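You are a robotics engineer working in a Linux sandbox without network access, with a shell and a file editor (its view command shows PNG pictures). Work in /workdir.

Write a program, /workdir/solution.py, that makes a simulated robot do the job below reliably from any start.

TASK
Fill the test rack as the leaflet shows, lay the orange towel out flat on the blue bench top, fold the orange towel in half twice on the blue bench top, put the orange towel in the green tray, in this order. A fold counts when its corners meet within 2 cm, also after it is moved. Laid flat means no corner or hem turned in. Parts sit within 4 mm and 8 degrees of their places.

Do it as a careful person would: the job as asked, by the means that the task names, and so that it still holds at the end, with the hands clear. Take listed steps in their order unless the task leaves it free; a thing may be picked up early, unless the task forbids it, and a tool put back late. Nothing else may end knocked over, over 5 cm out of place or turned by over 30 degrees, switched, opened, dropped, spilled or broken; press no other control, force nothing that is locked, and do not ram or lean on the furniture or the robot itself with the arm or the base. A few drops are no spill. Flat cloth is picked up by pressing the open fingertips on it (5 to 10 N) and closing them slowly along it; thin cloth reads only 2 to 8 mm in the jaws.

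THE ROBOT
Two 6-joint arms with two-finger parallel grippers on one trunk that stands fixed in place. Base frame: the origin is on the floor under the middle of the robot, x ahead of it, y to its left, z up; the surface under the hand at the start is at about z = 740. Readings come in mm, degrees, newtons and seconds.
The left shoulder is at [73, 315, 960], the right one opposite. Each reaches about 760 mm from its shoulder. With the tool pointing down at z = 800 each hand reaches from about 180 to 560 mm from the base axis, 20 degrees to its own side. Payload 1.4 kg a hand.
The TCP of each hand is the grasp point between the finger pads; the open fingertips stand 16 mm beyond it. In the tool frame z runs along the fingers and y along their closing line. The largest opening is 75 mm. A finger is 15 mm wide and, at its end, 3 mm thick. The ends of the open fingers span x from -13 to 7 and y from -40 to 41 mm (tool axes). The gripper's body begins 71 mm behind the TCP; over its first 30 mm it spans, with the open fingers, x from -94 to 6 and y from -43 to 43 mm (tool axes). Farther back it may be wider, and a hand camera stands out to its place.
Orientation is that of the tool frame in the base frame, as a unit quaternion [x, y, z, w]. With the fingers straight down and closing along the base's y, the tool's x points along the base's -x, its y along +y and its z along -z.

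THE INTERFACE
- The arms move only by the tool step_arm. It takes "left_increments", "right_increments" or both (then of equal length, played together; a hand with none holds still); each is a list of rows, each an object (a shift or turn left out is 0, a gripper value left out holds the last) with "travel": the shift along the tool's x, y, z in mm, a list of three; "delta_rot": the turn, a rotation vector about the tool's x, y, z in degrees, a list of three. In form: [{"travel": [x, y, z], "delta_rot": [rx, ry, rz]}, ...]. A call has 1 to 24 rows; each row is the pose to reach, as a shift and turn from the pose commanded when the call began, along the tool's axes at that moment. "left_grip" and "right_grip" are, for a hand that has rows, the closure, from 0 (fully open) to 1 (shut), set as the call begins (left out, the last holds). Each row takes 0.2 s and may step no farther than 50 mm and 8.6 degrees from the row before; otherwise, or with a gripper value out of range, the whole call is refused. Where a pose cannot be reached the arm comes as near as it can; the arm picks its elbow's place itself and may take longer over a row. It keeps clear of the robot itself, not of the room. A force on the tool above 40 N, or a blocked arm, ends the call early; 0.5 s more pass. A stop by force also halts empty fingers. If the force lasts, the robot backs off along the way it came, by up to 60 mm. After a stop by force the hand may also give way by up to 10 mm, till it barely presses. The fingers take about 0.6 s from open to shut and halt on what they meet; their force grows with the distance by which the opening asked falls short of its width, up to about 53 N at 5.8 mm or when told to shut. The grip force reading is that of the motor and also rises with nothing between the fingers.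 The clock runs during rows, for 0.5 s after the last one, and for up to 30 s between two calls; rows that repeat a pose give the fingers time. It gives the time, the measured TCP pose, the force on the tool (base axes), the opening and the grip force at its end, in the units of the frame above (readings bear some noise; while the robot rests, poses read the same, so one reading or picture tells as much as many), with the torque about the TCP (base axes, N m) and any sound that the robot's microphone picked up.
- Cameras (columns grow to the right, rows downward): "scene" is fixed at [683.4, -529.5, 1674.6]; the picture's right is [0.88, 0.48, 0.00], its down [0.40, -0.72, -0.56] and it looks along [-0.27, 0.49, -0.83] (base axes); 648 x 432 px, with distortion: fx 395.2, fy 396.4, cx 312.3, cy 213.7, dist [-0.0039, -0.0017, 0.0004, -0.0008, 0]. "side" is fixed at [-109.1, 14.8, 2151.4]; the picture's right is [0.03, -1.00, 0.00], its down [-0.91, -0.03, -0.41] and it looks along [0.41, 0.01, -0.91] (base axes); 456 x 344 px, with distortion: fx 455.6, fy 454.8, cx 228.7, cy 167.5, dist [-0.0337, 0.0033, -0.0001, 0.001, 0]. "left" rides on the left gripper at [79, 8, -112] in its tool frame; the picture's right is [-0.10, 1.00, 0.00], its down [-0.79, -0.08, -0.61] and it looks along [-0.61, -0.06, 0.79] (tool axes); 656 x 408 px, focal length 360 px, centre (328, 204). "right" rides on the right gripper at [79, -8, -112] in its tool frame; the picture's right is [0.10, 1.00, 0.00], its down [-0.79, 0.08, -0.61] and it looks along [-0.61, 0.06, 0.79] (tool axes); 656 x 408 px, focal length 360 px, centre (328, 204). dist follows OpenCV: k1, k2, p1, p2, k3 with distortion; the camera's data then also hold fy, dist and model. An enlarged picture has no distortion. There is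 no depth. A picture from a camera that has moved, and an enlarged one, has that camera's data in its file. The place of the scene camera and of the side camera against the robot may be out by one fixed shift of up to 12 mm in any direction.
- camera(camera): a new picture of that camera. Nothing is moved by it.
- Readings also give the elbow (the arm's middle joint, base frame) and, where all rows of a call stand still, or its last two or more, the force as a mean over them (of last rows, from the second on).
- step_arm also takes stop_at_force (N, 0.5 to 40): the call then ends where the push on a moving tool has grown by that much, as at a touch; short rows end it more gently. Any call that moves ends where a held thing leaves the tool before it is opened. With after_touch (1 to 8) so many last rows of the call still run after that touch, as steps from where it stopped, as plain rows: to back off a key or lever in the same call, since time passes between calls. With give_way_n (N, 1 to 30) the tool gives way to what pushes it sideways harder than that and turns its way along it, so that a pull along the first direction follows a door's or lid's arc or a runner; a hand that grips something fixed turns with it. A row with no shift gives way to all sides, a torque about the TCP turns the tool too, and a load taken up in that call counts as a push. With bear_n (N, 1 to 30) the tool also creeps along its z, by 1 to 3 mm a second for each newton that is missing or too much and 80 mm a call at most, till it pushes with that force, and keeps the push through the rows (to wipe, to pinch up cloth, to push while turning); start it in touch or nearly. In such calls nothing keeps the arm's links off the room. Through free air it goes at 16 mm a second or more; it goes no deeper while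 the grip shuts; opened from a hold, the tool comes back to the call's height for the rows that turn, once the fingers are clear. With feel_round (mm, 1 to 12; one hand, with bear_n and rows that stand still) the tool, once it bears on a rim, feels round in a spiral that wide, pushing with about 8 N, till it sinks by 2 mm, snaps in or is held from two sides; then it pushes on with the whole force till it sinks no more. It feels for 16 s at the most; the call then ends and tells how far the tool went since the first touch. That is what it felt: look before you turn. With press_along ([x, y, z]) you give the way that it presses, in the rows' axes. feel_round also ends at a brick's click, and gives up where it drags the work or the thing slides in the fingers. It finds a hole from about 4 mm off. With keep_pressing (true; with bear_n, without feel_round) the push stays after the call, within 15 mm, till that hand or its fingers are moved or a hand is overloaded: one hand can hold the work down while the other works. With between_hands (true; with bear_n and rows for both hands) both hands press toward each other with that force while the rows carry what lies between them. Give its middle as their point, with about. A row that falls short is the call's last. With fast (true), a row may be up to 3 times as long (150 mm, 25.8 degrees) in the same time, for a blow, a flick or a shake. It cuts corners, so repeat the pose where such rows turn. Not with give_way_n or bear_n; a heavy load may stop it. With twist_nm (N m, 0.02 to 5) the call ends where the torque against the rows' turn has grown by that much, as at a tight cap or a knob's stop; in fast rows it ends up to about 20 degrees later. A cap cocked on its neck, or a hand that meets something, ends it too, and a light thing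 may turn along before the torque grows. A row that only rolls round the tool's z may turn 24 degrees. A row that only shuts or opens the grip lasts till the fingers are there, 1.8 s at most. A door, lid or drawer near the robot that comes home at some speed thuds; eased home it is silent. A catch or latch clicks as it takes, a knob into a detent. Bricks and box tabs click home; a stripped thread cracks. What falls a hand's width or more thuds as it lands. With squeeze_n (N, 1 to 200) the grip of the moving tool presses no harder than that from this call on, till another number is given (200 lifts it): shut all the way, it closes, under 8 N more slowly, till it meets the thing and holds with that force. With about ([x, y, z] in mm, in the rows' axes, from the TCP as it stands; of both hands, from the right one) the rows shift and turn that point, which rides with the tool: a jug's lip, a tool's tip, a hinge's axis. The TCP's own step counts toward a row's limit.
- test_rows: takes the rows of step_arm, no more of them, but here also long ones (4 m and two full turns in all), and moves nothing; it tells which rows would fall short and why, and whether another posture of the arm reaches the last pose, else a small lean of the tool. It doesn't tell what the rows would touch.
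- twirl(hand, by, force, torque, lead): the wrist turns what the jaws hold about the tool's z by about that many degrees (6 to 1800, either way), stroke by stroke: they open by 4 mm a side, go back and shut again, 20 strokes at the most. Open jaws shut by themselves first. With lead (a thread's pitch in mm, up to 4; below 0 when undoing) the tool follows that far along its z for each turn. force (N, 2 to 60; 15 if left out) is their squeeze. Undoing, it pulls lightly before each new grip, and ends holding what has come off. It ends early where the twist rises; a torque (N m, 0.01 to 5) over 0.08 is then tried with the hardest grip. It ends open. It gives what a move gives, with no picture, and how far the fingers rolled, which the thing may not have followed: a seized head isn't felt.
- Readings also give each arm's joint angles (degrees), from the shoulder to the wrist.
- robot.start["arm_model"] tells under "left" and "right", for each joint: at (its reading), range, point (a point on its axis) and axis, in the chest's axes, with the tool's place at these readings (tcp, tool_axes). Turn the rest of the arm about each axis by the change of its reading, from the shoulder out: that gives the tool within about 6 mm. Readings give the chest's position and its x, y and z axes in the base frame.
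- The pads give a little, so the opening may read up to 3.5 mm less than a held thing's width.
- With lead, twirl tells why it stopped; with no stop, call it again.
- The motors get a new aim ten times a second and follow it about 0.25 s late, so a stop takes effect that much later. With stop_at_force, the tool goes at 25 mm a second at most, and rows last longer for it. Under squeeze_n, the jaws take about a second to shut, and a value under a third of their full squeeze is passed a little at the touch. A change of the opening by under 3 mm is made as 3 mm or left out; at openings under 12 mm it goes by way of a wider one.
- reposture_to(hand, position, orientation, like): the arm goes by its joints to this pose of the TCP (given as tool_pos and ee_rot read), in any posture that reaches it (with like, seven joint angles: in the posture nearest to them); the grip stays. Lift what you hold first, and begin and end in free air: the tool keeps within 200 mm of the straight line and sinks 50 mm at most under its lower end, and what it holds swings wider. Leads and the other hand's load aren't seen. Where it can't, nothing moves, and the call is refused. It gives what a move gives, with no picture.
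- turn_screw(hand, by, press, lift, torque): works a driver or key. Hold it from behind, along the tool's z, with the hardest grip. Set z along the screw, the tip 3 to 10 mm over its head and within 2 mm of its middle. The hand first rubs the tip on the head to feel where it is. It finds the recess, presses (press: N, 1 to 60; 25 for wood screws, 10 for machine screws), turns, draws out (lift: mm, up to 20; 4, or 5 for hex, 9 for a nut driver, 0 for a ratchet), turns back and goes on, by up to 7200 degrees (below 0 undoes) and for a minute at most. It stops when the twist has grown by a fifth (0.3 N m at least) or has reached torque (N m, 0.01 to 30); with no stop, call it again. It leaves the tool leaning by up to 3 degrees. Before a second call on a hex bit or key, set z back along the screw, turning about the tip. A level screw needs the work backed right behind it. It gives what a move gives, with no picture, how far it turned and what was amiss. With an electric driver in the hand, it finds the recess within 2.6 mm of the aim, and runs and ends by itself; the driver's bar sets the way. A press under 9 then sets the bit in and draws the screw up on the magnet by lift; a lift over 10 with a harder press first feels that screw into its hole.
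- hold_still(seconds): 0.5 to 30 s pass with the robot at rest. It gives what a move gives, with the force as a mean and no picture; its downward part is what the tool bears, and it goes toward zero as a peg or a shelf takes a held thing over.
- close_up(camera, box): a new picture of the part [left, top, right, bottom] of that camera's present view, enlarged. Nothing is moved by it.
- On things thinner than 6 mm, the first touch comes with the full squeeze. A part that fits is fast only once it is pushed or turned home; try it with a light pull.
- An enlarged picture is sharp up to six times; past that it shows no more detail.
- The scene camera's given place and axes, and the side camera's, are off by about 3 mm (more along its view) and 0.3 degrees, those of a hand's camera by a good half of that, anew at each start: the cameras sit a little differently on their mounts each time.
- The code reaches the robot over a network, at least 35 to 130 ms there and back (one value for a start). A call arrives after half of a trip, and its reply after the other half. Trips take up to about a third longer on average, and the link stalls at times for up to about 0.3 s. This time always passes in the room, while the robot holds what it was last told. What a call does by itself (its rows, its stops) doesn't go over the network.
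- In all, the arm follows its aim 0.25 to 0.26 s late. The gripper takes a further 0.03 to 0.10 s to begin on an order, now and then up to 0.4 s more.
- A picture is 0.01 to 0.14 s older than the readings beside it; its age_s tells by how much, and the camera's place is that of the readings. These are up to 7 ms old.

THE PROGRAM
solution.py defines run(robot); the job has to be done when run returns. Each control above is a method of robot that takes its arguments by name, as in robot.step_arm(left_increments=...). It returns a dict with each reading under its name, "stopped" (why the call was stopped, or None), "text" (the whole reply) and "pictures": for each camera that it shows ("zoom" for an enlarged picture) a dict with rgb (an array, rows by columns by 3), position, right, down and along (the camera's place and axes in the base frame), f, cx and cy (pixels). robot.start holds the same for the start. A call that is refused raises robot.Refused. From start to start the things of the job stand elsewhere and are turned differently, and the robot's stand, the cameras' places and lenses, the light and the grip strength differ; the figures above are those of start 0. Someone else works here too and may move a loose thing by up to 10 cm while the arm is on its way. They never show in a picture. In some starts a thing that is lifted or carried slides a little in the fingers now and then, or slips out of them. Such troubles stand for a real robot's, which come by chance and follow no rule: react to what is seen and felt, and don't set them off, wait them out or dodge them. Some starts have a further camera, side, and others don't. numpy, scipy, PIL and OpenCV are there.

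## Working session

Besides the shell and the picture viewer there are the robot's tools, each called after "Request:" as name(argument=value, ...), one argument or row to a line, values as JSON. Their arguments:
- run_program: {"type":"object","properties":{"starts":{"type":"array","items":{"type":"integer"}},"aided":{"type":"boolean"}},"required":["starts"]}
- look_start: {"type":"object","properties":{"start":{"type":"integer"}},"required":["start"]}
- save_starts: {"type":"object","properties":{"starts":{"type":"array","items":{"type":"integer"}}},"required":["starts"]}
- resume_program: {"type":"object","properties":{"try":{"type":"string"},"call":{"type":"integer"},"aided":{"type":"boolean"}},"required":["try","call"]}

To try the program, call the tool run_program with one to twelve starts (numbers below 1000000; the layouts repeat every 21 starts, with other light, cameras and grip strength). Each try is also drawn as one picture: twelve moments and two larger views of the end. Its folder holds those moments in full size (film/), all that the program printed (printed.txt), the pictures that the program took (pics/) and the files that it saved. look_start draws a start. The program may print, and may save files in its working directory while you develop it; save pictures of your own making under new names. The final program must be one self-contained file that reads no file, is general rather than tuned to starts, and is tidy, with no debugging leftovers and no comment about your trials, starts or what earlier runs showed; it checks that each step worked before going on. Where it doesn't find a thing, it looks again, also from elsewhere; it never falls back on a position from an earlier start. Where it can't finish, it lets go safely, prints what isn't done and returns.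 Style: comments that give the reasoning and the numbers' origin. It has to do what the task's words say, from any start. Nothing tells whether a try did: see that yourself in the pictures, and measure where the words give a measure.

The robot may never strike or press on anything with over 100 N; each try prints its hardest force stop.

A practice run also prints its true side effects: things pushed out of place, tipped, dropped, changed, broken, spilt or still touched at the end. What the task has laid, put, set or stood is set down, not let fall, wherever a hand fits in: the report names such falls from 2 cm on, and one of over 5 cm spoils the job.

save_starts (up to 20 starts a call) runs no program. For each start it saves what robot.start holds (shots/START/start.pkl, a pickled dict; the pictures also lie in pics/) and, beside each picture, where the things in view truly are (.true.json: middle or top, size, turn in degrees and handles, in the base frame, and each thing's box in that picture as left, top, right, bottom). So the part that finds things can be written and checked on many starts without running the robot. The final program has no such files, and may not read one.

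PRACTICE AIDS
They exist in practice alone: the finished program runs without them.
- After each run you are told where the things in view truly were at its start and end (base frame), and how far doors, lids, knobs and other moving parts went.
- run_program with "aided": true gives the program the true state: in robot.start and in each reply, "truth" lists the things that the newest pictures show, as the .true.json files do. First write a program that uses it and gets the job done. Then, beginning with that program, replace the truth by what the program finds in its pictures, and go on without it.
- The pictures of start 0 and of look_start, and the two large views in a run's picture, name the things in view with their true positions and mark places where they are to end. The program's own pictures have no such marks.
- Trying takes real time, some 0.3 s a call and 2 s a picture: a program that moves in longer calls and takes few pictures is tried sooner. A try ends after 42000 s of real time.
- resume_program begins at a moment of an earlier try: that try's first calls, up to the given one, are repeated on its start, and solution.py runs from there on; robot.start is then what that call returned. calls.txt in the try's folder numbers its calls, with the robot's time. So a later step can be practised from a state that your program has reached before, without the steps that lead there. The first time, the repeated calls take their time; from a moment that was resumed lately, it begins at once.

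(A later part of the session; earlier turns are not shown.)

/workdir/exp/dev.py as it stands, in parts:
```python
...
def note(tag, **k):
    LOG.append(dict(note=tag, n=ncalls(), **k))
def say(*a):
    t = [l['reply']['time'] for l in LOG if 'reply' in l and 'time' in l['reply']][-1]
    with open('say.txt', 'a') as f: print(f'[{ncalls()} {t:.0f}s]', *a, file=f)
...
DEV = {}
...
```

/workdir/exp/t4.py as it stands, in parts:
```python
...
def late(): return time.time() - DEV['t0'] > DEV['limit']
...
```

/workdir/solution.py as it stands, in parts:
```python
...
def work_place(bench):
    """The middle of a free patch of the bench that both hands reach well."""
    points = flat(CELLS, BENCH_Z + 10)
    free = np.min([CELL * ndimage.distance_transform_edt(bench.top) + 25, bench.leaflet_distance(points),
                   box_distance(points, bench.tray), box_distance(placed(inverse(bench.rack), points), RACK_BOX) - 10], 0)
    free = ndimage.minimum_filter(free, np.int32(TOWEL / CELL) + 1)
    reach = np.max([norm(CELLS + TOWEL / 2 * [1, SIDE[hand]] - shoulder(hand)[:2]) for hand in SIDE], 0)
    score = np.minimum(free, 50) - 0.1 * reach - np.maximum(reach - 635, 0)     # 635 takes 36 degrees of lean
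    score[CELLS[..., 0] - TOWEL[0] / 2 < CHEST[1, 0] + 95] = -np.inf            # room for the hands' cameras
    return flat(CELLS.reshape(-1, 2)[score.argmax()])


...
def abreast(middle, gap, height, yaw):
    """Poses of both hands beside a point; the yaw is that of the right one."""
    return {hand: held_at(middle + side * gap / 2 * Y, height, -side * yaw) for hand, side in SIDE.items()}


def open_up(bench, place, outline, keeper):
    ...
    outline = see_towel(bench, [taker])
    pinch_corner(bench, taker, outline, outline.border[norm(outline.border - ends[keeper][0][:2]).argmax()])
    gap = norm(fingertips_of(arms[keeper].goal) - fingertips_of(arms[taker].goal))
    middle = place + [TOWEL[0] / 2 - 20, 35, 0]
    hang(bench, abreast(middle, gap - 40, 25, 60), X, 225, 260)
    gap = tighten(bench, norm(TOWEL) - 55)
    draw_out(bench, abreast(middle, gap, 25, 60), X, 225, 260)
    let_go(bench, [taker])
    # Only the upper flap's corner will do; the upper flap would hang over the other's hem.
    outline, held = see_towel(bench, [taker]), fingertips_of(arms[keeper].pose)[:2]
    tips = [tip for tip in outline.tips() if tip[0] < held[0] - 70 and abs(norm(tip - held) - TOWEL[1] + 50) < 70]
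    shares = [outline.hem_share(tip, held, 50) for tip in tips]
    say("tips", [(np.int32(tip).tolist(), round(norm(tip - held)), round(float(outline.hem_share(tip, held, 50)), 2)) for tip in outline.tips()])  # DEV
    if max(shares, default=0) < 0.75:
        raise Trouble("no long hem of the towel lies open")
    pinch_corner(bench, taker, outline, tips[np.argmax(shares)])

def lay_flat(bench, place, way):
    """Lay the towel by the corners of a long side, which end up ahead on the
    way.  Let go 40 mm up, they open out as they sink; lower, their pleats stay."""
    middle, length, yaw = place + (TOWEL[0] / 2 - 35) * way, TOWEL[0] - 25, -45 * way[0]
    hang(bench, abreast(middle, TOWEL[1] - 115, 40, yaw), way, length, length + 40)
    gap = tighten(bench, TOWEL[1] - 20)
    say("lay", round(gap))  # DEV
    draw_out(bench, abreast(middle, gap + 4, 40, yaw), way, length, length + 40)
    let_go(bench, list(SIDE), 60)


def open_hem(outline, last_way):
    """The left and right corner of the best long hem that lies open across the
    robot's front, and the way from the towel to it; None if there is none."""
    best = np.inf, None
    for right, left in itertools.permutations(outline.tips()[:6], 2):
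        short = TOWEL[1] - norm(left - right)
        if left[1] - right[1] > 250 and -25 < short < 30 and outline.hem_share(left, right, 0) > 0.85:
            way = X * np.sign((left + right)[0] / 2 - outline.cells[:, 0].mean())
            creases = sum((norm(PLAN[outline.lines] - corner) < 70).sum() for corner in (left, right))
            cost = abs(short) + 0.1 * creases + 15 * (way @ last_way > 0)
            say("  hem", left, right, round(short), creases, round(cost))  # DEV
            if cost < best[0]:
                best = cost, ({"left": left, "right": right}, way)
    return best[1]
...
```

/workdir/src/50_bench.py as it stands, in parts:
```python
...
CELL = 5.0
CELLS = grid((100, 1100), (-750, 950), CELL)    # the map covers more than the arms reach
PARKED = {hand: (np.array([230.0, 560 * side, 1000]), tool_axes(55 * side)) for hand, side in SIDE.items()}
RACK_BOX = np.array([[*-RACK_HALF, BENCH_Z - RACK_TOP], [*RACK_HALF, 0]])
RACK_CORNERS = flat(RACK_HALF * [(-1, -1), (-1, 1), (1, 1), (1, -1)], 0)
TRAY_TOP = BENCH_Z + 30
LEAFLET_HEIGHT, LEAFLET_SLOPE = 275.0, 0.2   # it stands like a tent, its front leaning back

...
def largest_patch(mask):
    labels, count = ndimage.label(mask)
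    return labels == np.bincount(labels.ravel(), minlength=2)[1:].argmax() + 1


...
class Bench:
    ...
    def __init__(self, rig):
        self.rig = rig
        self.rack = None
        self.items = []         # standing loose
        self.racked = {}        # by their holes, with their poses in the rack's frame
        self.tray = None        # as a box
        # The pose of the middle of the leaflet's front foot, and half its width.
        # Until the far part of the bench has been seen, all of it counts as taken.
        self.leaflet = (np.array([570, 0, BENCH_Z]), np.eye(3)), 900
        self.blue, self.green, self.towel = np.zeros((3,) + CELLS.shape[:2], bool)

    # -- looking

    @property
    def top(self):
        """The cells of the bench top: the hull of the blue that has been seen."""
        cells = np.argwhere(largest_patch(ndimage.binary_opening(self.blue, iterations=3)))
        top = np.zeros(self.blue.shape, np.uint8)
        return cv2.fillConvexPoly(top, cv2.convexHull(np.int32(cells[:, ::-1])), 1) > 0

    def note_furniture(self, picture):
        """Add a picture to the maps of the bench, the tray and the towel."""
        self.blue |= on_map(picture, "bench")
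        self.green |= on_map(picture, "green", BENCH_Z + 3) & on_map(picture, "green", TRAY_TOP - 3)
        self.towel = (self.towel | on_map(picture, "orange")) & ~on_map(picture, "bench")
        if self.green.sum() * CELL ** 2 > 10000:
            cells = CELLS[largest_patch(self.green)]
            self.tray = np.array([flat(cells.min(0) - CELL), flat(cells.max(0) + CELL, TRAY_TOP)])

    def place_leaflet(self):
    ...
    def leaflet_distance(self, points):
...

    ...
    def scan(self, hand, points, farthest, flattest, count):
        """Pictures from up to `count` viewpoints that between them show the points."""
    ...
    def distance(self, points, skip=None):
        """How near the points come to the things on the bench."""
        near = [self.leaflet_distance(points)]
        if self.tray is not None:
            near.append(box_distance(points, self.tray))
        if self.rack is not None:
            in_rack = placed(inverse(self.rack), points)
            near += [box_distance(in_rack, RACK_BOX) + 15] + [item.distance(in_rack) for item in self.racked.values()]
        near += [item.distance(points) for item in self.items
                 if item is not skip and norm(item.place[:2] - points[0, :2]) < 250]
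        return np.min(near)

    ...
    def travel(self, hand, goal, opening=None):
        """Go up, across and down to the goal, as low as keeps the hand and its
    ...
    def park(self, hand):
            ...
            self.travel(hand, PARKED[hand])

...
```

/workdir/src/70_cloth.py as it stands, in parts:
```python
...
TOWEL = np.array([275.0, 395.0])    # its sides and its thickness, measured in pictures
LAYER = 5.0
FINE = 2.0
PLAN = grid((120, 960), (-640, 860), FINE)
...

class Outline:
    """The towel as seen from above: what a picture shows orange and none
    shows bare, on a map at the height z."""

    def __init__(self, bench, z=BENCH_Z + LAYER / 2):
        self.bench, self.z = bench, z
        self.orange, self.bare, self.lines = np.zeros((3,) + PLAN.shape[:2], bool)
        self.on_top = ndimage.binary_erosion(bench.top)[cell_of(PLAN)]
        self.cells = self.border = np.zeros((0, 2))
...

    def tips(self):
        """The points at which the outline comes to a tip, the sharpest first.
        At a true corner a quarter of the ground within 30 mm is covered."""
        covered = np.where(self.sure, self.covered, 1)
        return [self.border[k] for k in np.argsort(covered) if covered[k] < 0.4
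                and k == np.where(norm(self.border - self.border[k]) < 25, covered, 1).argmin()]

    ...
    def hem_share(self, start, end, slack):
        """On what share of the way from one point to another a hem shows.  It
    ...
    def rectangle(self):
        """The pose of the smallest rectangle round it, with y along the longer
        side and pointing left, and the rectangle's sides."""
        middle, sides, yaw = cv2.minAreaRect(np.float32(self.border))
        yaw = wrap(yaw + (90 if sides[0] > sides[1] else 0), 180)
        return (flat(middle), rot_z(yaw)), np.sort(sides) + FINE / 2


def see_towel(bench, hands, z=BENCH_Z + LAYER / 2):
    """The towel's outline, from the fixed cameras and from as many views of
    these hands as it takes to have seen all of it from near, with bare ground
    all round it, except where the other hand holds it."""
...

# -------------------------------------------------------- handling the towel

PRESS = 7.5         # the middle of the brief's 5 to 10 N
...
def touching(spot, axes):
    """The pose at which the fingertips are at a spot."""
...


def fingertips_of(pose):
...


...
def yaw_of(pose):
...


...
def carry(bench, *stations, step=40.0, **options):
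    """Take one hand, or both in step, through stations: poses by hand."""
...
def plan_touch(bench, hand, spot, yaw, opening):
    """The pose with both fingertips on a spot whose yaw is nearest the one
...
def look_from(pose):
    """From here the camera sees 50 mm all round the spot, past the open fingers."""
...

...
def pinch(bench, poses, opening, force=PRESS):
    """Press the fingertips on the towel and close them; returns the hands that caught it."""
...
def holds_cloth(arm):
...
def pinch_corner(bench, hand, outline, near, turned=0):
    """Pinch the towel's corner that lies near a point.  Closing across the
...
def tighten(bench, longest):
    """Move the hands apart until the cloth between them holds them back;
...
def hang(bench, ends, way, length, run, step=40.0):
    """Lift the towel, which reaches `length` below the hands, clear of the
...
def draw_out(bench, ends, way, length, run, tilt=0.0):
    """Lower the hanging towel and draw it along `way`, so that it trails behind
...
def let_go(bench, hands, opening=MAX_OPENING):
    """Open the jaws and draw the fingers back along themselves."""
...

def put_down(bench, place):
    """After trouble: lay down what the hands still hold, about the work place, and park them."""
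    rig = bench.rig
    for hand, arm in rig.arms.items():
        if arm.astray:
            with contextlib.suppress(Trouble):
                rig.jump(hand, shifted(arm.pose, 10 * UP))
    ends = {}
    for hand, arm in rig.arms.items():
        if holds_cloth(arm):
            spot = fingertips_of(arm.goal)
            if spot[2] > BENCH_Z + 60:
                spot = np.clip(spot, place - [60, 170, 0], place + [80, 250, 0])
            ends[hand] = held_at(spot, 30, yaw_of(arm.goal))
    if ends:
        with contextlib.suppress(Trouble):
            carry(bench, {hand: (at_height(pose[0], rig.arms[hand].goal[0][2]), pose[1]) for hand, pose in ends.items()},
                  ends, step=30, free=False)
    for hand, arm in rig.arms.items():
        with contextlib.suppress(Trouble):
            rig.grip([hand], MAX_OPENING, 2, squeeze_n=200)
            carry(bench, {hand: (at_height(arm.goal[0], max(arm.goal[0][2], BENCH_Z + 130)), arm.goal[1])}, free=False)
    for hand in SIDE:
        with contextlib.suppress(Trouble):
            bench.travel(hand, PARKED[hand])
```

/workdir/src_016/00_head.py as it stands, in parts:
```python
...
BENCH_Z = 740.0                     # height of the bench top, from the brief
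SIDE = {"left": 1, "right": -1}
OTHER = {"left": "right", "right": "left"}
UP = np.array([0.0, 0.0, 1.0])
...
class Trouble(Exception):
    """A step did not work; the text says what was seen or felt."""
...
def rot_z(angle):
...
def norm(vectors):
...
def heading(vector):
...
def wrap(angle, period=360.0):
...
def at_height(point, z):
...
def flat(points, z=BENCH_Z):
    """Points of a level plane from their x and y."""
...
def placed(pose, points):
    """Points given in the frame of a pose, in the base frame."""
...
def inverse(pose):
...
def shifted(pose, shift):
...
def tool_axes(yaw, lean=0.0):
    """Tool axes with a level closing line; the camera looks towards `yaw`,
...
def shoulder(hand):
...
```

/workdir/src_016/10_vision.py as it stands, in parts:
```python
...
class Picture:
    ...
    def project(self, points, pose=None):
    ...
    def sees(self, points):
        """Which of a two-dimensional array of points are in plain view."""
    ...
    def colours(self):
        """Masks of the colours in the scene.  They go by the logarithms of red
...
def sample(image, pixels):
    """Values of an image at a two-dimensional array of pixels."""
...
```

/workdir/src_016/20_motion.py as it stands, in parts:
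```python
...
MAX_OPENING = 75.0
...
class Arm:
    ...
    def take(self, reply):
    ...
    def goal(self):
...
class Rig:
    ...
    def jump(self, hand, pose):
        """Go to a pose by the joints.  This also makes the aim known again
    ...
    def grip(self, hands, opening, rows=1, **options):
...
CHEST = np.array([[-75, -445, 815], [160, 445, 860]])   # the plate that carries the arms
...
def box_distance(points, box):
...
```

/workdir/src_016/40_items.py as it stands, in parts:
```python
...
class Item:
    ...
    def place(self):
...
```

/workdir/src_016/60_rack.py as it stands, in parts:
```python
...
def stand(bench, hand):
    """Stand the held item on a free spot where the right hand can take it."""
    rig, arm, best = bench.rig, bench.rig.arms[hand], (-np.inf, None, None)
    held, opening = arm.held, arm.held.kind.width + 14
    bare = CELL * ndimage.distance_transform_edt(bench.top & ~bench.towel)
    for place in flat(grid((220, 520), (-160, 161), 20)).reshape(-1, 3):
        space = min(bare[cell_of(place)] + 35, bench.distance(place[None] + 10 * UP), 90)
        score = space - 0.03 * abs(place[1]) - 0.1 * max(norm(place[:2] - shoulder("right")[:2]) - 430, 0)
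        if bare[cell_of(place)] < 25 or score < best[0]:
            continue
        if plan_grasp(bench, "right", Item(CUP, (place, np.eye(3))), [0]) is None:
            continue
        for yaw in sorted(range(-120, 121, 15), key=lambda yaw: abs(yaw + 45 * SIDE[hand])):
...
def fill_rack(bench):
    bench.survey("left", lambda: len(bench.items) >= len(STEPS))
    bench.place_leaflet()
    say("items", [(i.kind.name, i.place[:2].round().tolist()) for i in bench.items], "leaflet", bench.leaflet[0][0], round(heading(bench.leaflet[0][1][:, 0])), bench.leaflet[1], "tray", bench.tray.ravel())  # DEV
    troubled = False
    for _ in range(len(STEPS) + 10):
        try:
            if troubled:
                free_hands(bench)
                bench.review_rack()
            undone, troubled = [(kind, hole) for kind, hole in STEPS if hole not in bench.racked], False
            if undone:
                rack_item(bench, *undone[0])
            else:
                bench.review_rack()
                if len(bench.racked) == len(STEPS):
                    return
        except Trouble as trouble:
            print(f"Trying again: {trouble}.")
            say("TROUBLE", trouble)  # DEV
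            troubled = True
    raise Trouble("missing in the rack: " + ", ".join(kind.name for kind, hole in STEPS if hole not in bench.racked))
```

View /workdir/v/p.png

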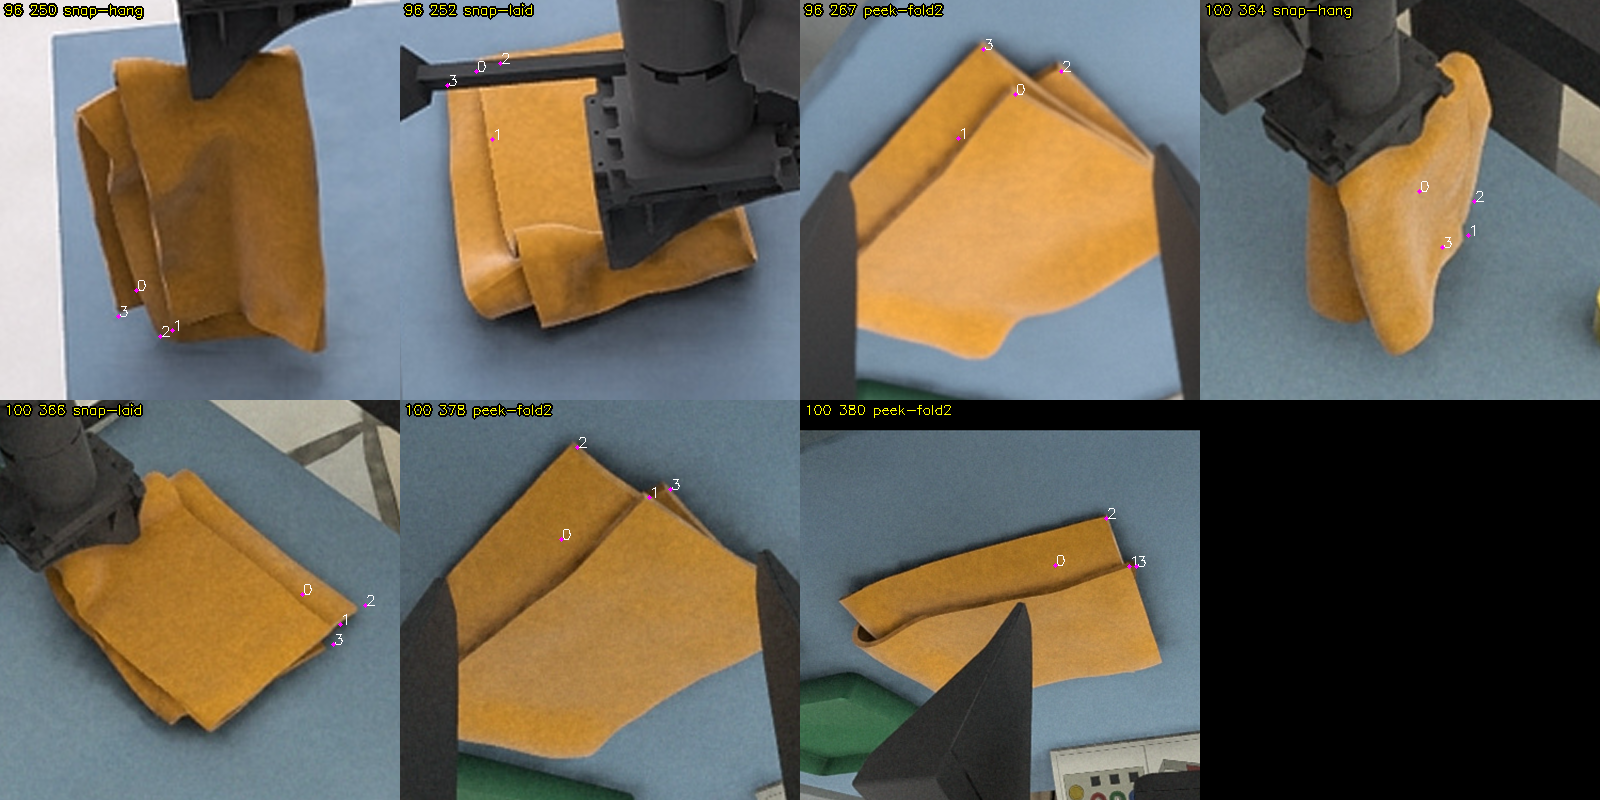

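```bash
cd /workdir
python3 - <<'E'
import re
p='src/50_bench.py'; s=open(p).read()
s=s.replace('''TRAY_TOP = BENCH_Z + 30
''','''TRAY_HALF, TRAY_TOP = np.array([100.0, 125.0]), BENCH_Z + 30    # measured in pictures
''')
s=s.replace('''        self.tray = None        # as a box
''','''        self.tray = None        # the pose of its middle, half its sides, the thickness of its wall
''')
s=s.replace('''            self.tray = np.array([flat(cells.min(0) - CELL), flat(cells.max(0) + CELL, TRAY_TOP)])
''','''            self.tray = (flat(cells.min(0) + cells.max(0), 2 * BENCH_Z) / 2, np.eye(3)), np.ptp(cells, axis=0) / 2 + CELL, np.inf

    def tray_distance(self, points):
        pose, half, wall = self.tray
        beside = abs(placed(inverse(pose), points)[..., :2]) - half
        beside = np.maximum(norm(np.maximum(beside, 0)), -beside.max(-1) - wall)
        return np.hypot(beside, np.maximum(points[..., 2] - TRAY_TOP, 0))
''')
s=s.replace("near.append(box_distance(points, self.tray))","near.append(self.tray_distance(points))")
open(p,'w').write(s)
p='src/60_rack.py'; s=open(p).read()
s=s.replace('''"tray", bench.tray.ravel())''','''"tray", bench.tray[0][0])''')
s=s.replace("distance_transform_edt(bench.top & ~bench.towel)","distance_transform_edt(bench.top & ~bench.towel & ~bench.green)")
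open(p,'w').write(s)

p='src/70_cloth.py'; s=open(p).read()
s=s.replace('''    def tips(self):''','''    @property
    def share(self):
        """The share of the flat towel's area that it covers."""
        return len(self.cells) * FINE ** 2 / TOWEL.prod()

    def tips(self):''')
s=s.replace('''        return (flat(middle), rot_z(yaw)), np.sort(sides) + FINE / 2
''','''        return (flat(middle), rot_z(yaw)), np.sort(sides) + FINE / 2

    def corners(self):
        """Its near left, far left, far right and near right tip."""
        return np.array([self.tip(corner)[0] for corner in box_corners(*self.rectangle())])
''')
s=s.replace('''        """The pose of the smallest rectangle round it, with y along the longer
        side and pointing left, and the rectangle's sides."""
        middle, sides, yaw = cv2.minAreaRect(np.float32(self.border))
        yaw = wrap(yaw + (90 if sides[0] > sides[1] else 0), 180)
        return (flat(middle), rot_z(yaw)), np.sort(sides) + FINE / 2
''','''        return rectangle_round(self.border)
''')
s=s.replace('''class Outline:''','''def rectangle_round(cells):
    """The pose of the smallest rectangle round some cells, with y along the
    longer side and pointing left, and the rectangle's sides."""
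    middle, sides, yaw = cv2.minAreaRect(np.float32(cells))
    yaw = wrap(yaw + (90 if sides[0] > sides[1] else 0), 180)
    return (flat(middle), rot_z(yaw)), np.sort(sides) + FINE / 2


def box_corners(pose, sides):
    """Near left, far left, far right and near right."""
    return placed(pose, flat(sides / 2 * [(-1, 1), (1, 1), (1, -1), (-1, -1)], 0))[:, :2]


class Outline:''')
s=s.replace('''# -------------------------------------------------------- handling the towel
''','''def see_tray(bench):
    """Measure where the tray stands.  What shows green both at the height of
    its foot and at that of its rim is its ground plan."""
    bench.park("left")
    around = box_corners(bench.tray[0], 2 * TRAY_HALF + 50)
    for points in (around, CELLS[::12, ::12][(bench.top & (CELLS[..., 1] < 100))[::12, ::12]]):
        for picture in bench.scan("right", flat(np.repeat(points, 3, axis=0)), 700, 40, 3):
            note("tray")  # DEV
            green = np.all([sample(picture.colours["green"] + picture.colours["orange"], picture.project(flat(PLAN, z))) > 0.5
                            for z in (BENCH_Z + 1, TRAY_TOP - 1)], axis=0) & picture.sees(flat(PLAN))
            green = largest_patch(ndimage.binary_opening(ndimage.binary_fill_holes(green), iterations=6))
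            if green.any():
                pose, sides = rectangle_round(PLAN[green])
                say("tray", pose[0], heading(pose[1][:, 0]), sides)  # DEV
                if (abs(sides - 2 * TRAY_HALF) < 14).all():
                    bench.tray = pose, TRAY_HALF, 10
                    return pose
    raise Trouble("the tray is not to be seen")


# -------------------------------------------------------- handling the towel
''')
open(p,'w').write(s.rstrip('\n')+'\n\n\n')
E
cat > src/80_towel.py <<'E'
# ---------------------------------------------------------- spreading it out

X, Y = np.eye(3)[:2]
THICK = 6.5     # one layer reads up to 5.5 mm in the jaws, two 7 or more


def work_place(bench):
    """The middle of a free patch of the bench that both hands reach well."""
    reach = np.max([norm(CELLS + TOWEL / 2 * [1, SIDE[hand]] - shoulder(hand)[:2]) for hand in SIDE], 0)
    score = -0.1 * reach - np.maximum(reach - 635, 0)                   # 635 takes 36 degrees of lean
    score[CELLS[..., 0] - TOWEL[0] / 2 < CHEST[1, 0] + 95] = -np.inf    # room for the hands' cameras
    points = flat(CELLS, BENCH_Z + 10)
    # The hands need most room beside the tall things.
    for distance, wanted in ((CELL * ndimage.distance_transform_edt(bench.top), 35), (bench.leaflet_distance(points), 70),
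                             (bench.tray_distance(points), 25), (box_distance(placed(inverse(bench.rack), points), RACK_BOX), 60)):
        gap = ndimage.minimum_filter(distance, np.int32(TOWEL / CELL) + 1)
        score += np.minimum(gap, wanted) + 20 * np.minimum(gap, 10)
    return flat(CELLS.reshape(-1, 2)[score.argmax()])


def held_at(point, height, yaw):
    return touching(flat(point, BENCH_Z + height), tool_axes(yaw))


def abreast(middle, gap, height, yaw):
    """Poses of both hands beside a point; the yaw is that of the right one."""
    return {hand: held_at(middle + side * gap / 2 * Y, height, -side * yaw) for hand, side in SIDE.items()}


def near_any(point, places):
    return any(norm(point - place[:2]) < 75 for place in places)


def take_tip(bench, outline, worn):
    """Pinch a tip of the heap with the left hand, and say whether that worked.
    After a failure other tips come first, and one that is one layer thick."""
    def reached(tip):
        tip, inward = outline.tip(tip)
        return plan_touch(bench, "left", flat(tip + 34 * inward, BENCH_Z + LAYER), heading(inward), 56) is not None

    tips = list(itertools.islice(filter(reached, outline.tips()), 3))
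    for tip in sorted(tips, key=lambda tip: (near_any(tip, worn), tip[0] - tip[1])):
        with contextlib.suppress(Trouble):
            pinch_corner(bench, "left", outline, tip)
            if not worn or bench.rig.arms["left"].width < THICK:
                return True
            let_go(bench, ["left"])
    return False


def take_anywhere(bench, outline, worn):
    """Pinch the heap near one of its ends; returns the hand that holds it."""
    spots = [spot for spot in outline.cells[::40] if norm(outline.border - spot).min() > 22]
    spots.sort(key=lambda spot: 100 * near_any(spot, worn) - norm(spot - outline.cells.mean(0)))
    for hand in SIDE:
        bench.park(OTHER[hand])
        poses = (plan_touch(bench, hand, flat(spot, BENCH_Z + 2 * LAYER), heading(spot - shoulder(hand)[:2]), 66)
                 for spot in spots if norm(spot - shoulder(hand)[:2]) < 600)
        for pose in itertools.islice(filter(None, poses), 0, 12, 4):
            bench.travel(hand, look_from(pose), MAX_OPENING)
            if pinch(bench, {hand: pose}, 66):
                return hand
    raise Trouble("neither hand gets hold of the towel")


def open_up(bench, place, outline, worn):
    """Take hold of the two corners of a long side.

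    Hung by one corner, its lowest point is the opposite one.  Stretched between
    the two, it hangs in two flaps that end in the other corners."""
    left, right = bench.rig.arms.values()
    bench.park("right")
    by_tip = take_tip(bench, outline, worn)
    if not by_tip and take_anywhere(bench, outline, worn) == "right":
        ends = {"right": held_at(place, 40, 30)}
        hang(bench, ends, Y, 300, 110)
        draw_out(bench, ends, Y, 300, 110)
        raise Trouble("the towel lay beyond the left hand's reach")
    length = norm(TOWEL) - 25
    ends = {"left": held_at(place + [-20, length - 110 if by_tip else 250, 0], 25, -30)}
    hang(bench, ends, Y, length, length + 55 if by_tip else 410)
    draw_out(bench, ends, Y, length, length + 55 if by_tip else 410)
    if not by_tip:
        raise Trouble("no corner of the towel lay free")
    outline = see_towel(bench, ["right"])
    distances = norm(outline.border - fingertips_of(left.pose)[:2])
    say("cone", round(distances.max()))  # DEV
    if distances.max() < 300:
        raise Trouble("the towel has not unfolded as it hung")
    pinch_corner(bench, "right", outline, outline.border[distances.argmax()])
    gap = norm(fingertips_of(left.goal) - fingertips_of(right.goal))
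    middle = place + [TOWEL[0] / 2 - 20, 35, 0]
    hang(bench, abreast(middle, max(gap - 20, 260), 25, 60), X, 225, 270)
    gap = tighten(bench, norm(TOWEL) - 45)
    draw_out(bench, abreast(middle, gap, 25, 60), X, 225, 270)
    let_go(bench, ["right"])
    # Only the upper flap's corner will do; the upper flap would hang over the other's hem.
    outline, held = see_towel(bench, ["right"]), fingertips_of(left.pose)[:2]
    tips = [tip for tip in outline.tips() if tip[0] < held[0] - 70 and abs(norm(tip - held) - TOWEL[1] + 45) < 70]
    shares = [outline.hem_share(tip, held, 50) for tip in tips]
    say("tips", [(np.int32(tip).tolist(), round(norm(tip - held)), round(float(outline.hem_share(tip, held, 50)), 2)) for tip in outline.tips()])  # DEV
    if max(shares, default=0) < 0.75:
        raise Trouble("the hem that lies open ends at neither hand")
    pinch_corner(bench, "right", outline, tips[np.argmax(shares)])
    if right.width > THICK:
        raise Trouble("the right hand has caught both flaps")


def open_hem(outline, last_way):
    """The left and right corner of the best long hem that lies open across the
    robot's front, and the way from the towel to it; None if there is none.
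    The hem that was held last still has its pleats, so the other one is better."""
    best = np.inf, None
    for right, left in itertools.permutations(outline.tips()[:6], 2):
        short = TOWEL[1] - norm(left - right)
        if left[1] - right[1] > 250 and -25 < short < 45 and outline.hem_share(left, right, 0) > 0.85:
            way = X * np.sign((left + right)[0] / 2 - outline.cells[:, 0].mean())
            creases = sum((norm(PLAN[outline.lines] - corner) < 70).sum() for corner in (left, right))
            cost = abs(short) + 0.1 * creases + 40 * (way @ last_way > 0)
            say("  hem", left, right, round(short), creases, round(cost))  # DEV
            if cost < best[0]:
                best = cost, ({"left": left, "right": right}, way)
    return best[1]


def take_hem(bench, outline, corners, way):
    for hand in SIDE:
        pinch_corner(bench, hand, outline, corners[hand], 180 * (way[0] > 0))
        if outline.share < 0.7 and bench.rig.arms[hand].width > THICK:
            raise Trouble(f"the {hand} hand has caught more than a corner")


def lay_flat(bench, place, way):
    """Lay the towel by the corners of a long side, which end up ahead on the
    way.  Let go 40 mm up, they open out as they sink; lower, their pleats stay."""
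    middle, length, yaw = place + (TOWEL[0] / 2 - 35) * way, TOWEL[0] - 25, -45 * way[0]
    hang(bench, abreast(middle, TOWEL[1] - 115, 40, yaw), way, length, length + 40)
    gap = tighten(bench, TOWEL[1] - 20)
    say("lay", round(gap))  # DEV
    draw_out(bench, abreast(middle, gap + 4, 40, yaw), way, length, length + 40)
    let_go(bench, list(SIDE), 60)


def lies_flat(outline, lenient):
    """Whether it covers its full area and all four sides have their full
    length, short of what low waves and the rounding of the tips take."""
    with contextlib.suppress(Trouble):
        corners = outline.corners()
        sides = norm(corners - np.roll(corners, -1, axis=0))
        say("sides", round(outline.share, 3), sides)  # DEV
        return outline.share > 0.96 - 0.015 * lenient and (sides > np.tile(TOWEL * 0.924 - [4, 10] * np.array(lenient), 2)).all()
    return False


def spread_towel(bench, place):
    """Lay the towel out until it lies flat; returns its outline.  A lay that
    nearly worked is repeated by a hem; otherwise it starts again from a corner."""
    outline, way, worn, hems_left, near_misses = see_towel(bench, list(SIDE)), 0 * X, [], 0, 0
    for _ in range(30):
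        if late():  # DEV
            return None  # DEV
        hem = open_hem(outline, way) if hems_left else None
        say("REFINE" if hem else "OPEN", hem[1] if hem else "")  # DEV
        try:
            if hem:
                way, hems_left = hem[1], hems_left - 1
                take_hem(bench, outline, *hem)
            else:
                way, hems_left = 0 * X, 3
                open_up(bench, place, outline, worn)
                way, hems_left = -X, 2
            lay_flat(bench, place, way)
            worn = []
        except Trouble as trouble:
            print(f"Trying again: {trouble}.")
            say("TROUBLE", trouble)  # DEV
            worn = put_down(bench, place)
        outline = see_towel(bench, list(SIDE))
        report(bench, outline, "flat")  # DEV
        if lies_flat(outline, near_misses >= 4):
            return outline
        near_misses += outline.share > 0.85
        if hem and outline.share < 0.7:
            hems_left = 0
    raise Trouble("the towel does not come to lie flat")


E
python3 - <<'E'
p='/workdir/src/70_cloth.py'; s=open(p).read()
a=s.index('def put_down')
s=s[:a]+'''def put_down(bench, place):
    """After trouble: lay down what the hands still hold, about the work place,
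    and park them.  Returns the spots at which they were."""
    rig = bench.rig
    for hand, arm in rig.arms.items():
        if arm.astray:
            with contextlib.suppress(Trouble):
                rig.jump(hand, shifted(arm.pose, 10 * UP))
    ends = {}
    for hand, arm in rig.arms.items():
        spot = fingertips_of(arm.goal)
        if holds_cloth(arm) and spot[2] > BENCH_Z + 60:
            ends[hand] = held_at(np.clip(spot, place - [60, 170, 0], place + [80, 250, 0]), 30, yaw_of(arm.goal))
    if ends:
        with contextlib.suppress(Trouble):
            carry(bench, {hand: (at_height(pose[0], rig.arms[hand].goal[0][2]), pose[1]) for hand, pose in ends.items()},
                  ends, step=30, free=False)
    spots = [fingertips_of(arm.goal) for arm in rig.arms.values()]
    for hand, arm in rig.arms.items():
        with contextlib.suppress(Trouble):
            rig.grip([hand], MAX_OPENING, 2, squeeze_n=200)
            carry(bench, {hand: (at_height(arm.goal[0], max(arm.goal[0][2], BENCH_Z + 130)), arm.goal[1])}, free=False)
    for hand in SIDE:
        with contextlib.suppress(Trouble):
            bench.travel(hand, PARKED[hand])
    return spots


'''
open(p,'w').write(s)
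E
grep -n "def colours" -A48 src/10_vision.py; grep -n "def sees" -B8 -A8 src/10_vision.py
```

```text
65:    def colours(self):
66-        """Masks of the colours in the scene.  They go by the logarithms of red
67-        and of blue over green, and of green itself, each against the bench's;
68-        that takes out the camera's cast and exposure.  The limits lie half way
69-        between the values measured on the things."""
70-        logs = np.log(self.smooth + 4)
71-        tints = np.dstack([logs[..., 0] - logs[..., 1], logs[..., 2] - logs[..., 1], logs[..., 1]])
72-        plain = tints[::3, ::3][self.hidden[::3, ::3] == 0]
73-        if self.camera not in BENCH_TINTS:
74-            within_reach = flat(grid((250, 650), (-500, 600), 10))
75-            seen = sample(tints, self.project(within_reach))[self.sees(within_reach)]
76-            blueness = seen[:, 1] - seen[:, 0]
77-            BENCH_TINTS[self.camera] = np.median(seen[blueness >= np.percentile(blueness, 60)], 0)
78-        alike = norm(plain[:, :2] - BENCH_TINTS[self.camera][:2]) < 0.07
79-        bench = np.median(plain[alike], 0) if alike.mean() > 0.05 else BENCH_TINTS[self.camera]
80-        red, blue, light = np.moveaxis(tints - bench, -1, 0)
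81-        grey = np.hypot(red - 0.19, blue + 0.12) < 0.17
82-        masks = {"bench": (np.hypot(red, blue) < 0.1) & (light > -0.6),
83-                 "blue": blue - red > 0.45,
84-                 "green": (red < -0.25) & (blue < -0.2),
85-                 "red": (red > 0.7) & (blue > -0.6),
86-                 "yellow": (blue < -0.7) & (red > 0) & (red < 0.39),
87-                 "orange": (blue < -0.25) & (red >= 0.37) & (red + blue < 0.3),     # pale where seen at a flat angle
88-                 "dark": grey & (light < -0.5),
89-                 "white": grey & (red - blue > 0.2) & (light > -0.1)}
90-        return {name: (mask & (self.hidden == 0)).astype(np.float32) for name, mask in masks.items()}
91-
92-
93-def sample(image, pixels):
94-    """Values of an image at a two-dimensional array of pixels."""
95-    pixels = np.clip(pixels, -9, 9999).astype(np.float32)
96-    return cv2.remap(image, pixels[..., 0], pixels[..., 1], cv2.INTER_LINEAR,
97-                     borderMode=cv2.BORDER_REPLICATE)
98-
99-
100-def grid(x_range, y_range, step):
101-    """The x and y of a map's cells; rows go along x, columns along y."""
102-    return np.stack(np.meshgrid(np.arange(*x_range, step), np.arange(*y_range, step),
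103-                                indexing="ij"), -1)
104-
105-
106-def peak_offsets(offsets, strength, score):
107-    """For each row the offset with the best score, refined by a parabola
108-    through the strength there, and that strength."""
109-    rows, best = np.arange(len(score)), score[:, 1:-1].argmax(1) + 1
110-    before, here, after = (strength[rows, best + k] for k in (-1, 0, 1))
111-    part = np.clip(0.5 * (before - after) / np.minimum(before - 2 * here + after, -1e-3), -1, 1)
112-    return offsets[best] + part * (offsets[1] - offsets[0]), here
113-
33-    def on_plane(self, pixels, z=BENCH_Z):
34-        """Where the pixels' rays meet a level plane (far off if they rise)."""
35-        rays = self.rays(pixels)
36-        return self.pose[0] + rays * (z - self.pose[0][2]) / np.minimum(rays[..., 2:], -0.02)
37-
38-    def shows(self, pixels, margin=2):
39-        return np.all((pixels >= margin) & (pixels <= self.size - 1 - margin), axis=-1)
40-
41:    def sees(self, points):
42-        """Which of a two-dimensional array of points are in plain view."""
43-        pixels = self.project(points)
44-        return self.shows(pixels) & (sample(self.hidden, pixels) == 0)
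45-
46-    def pixel_size(self, point):
47-        return norm(point - self.pose[0]) / self.focal[0]
48-
49-    def copy(self):
```

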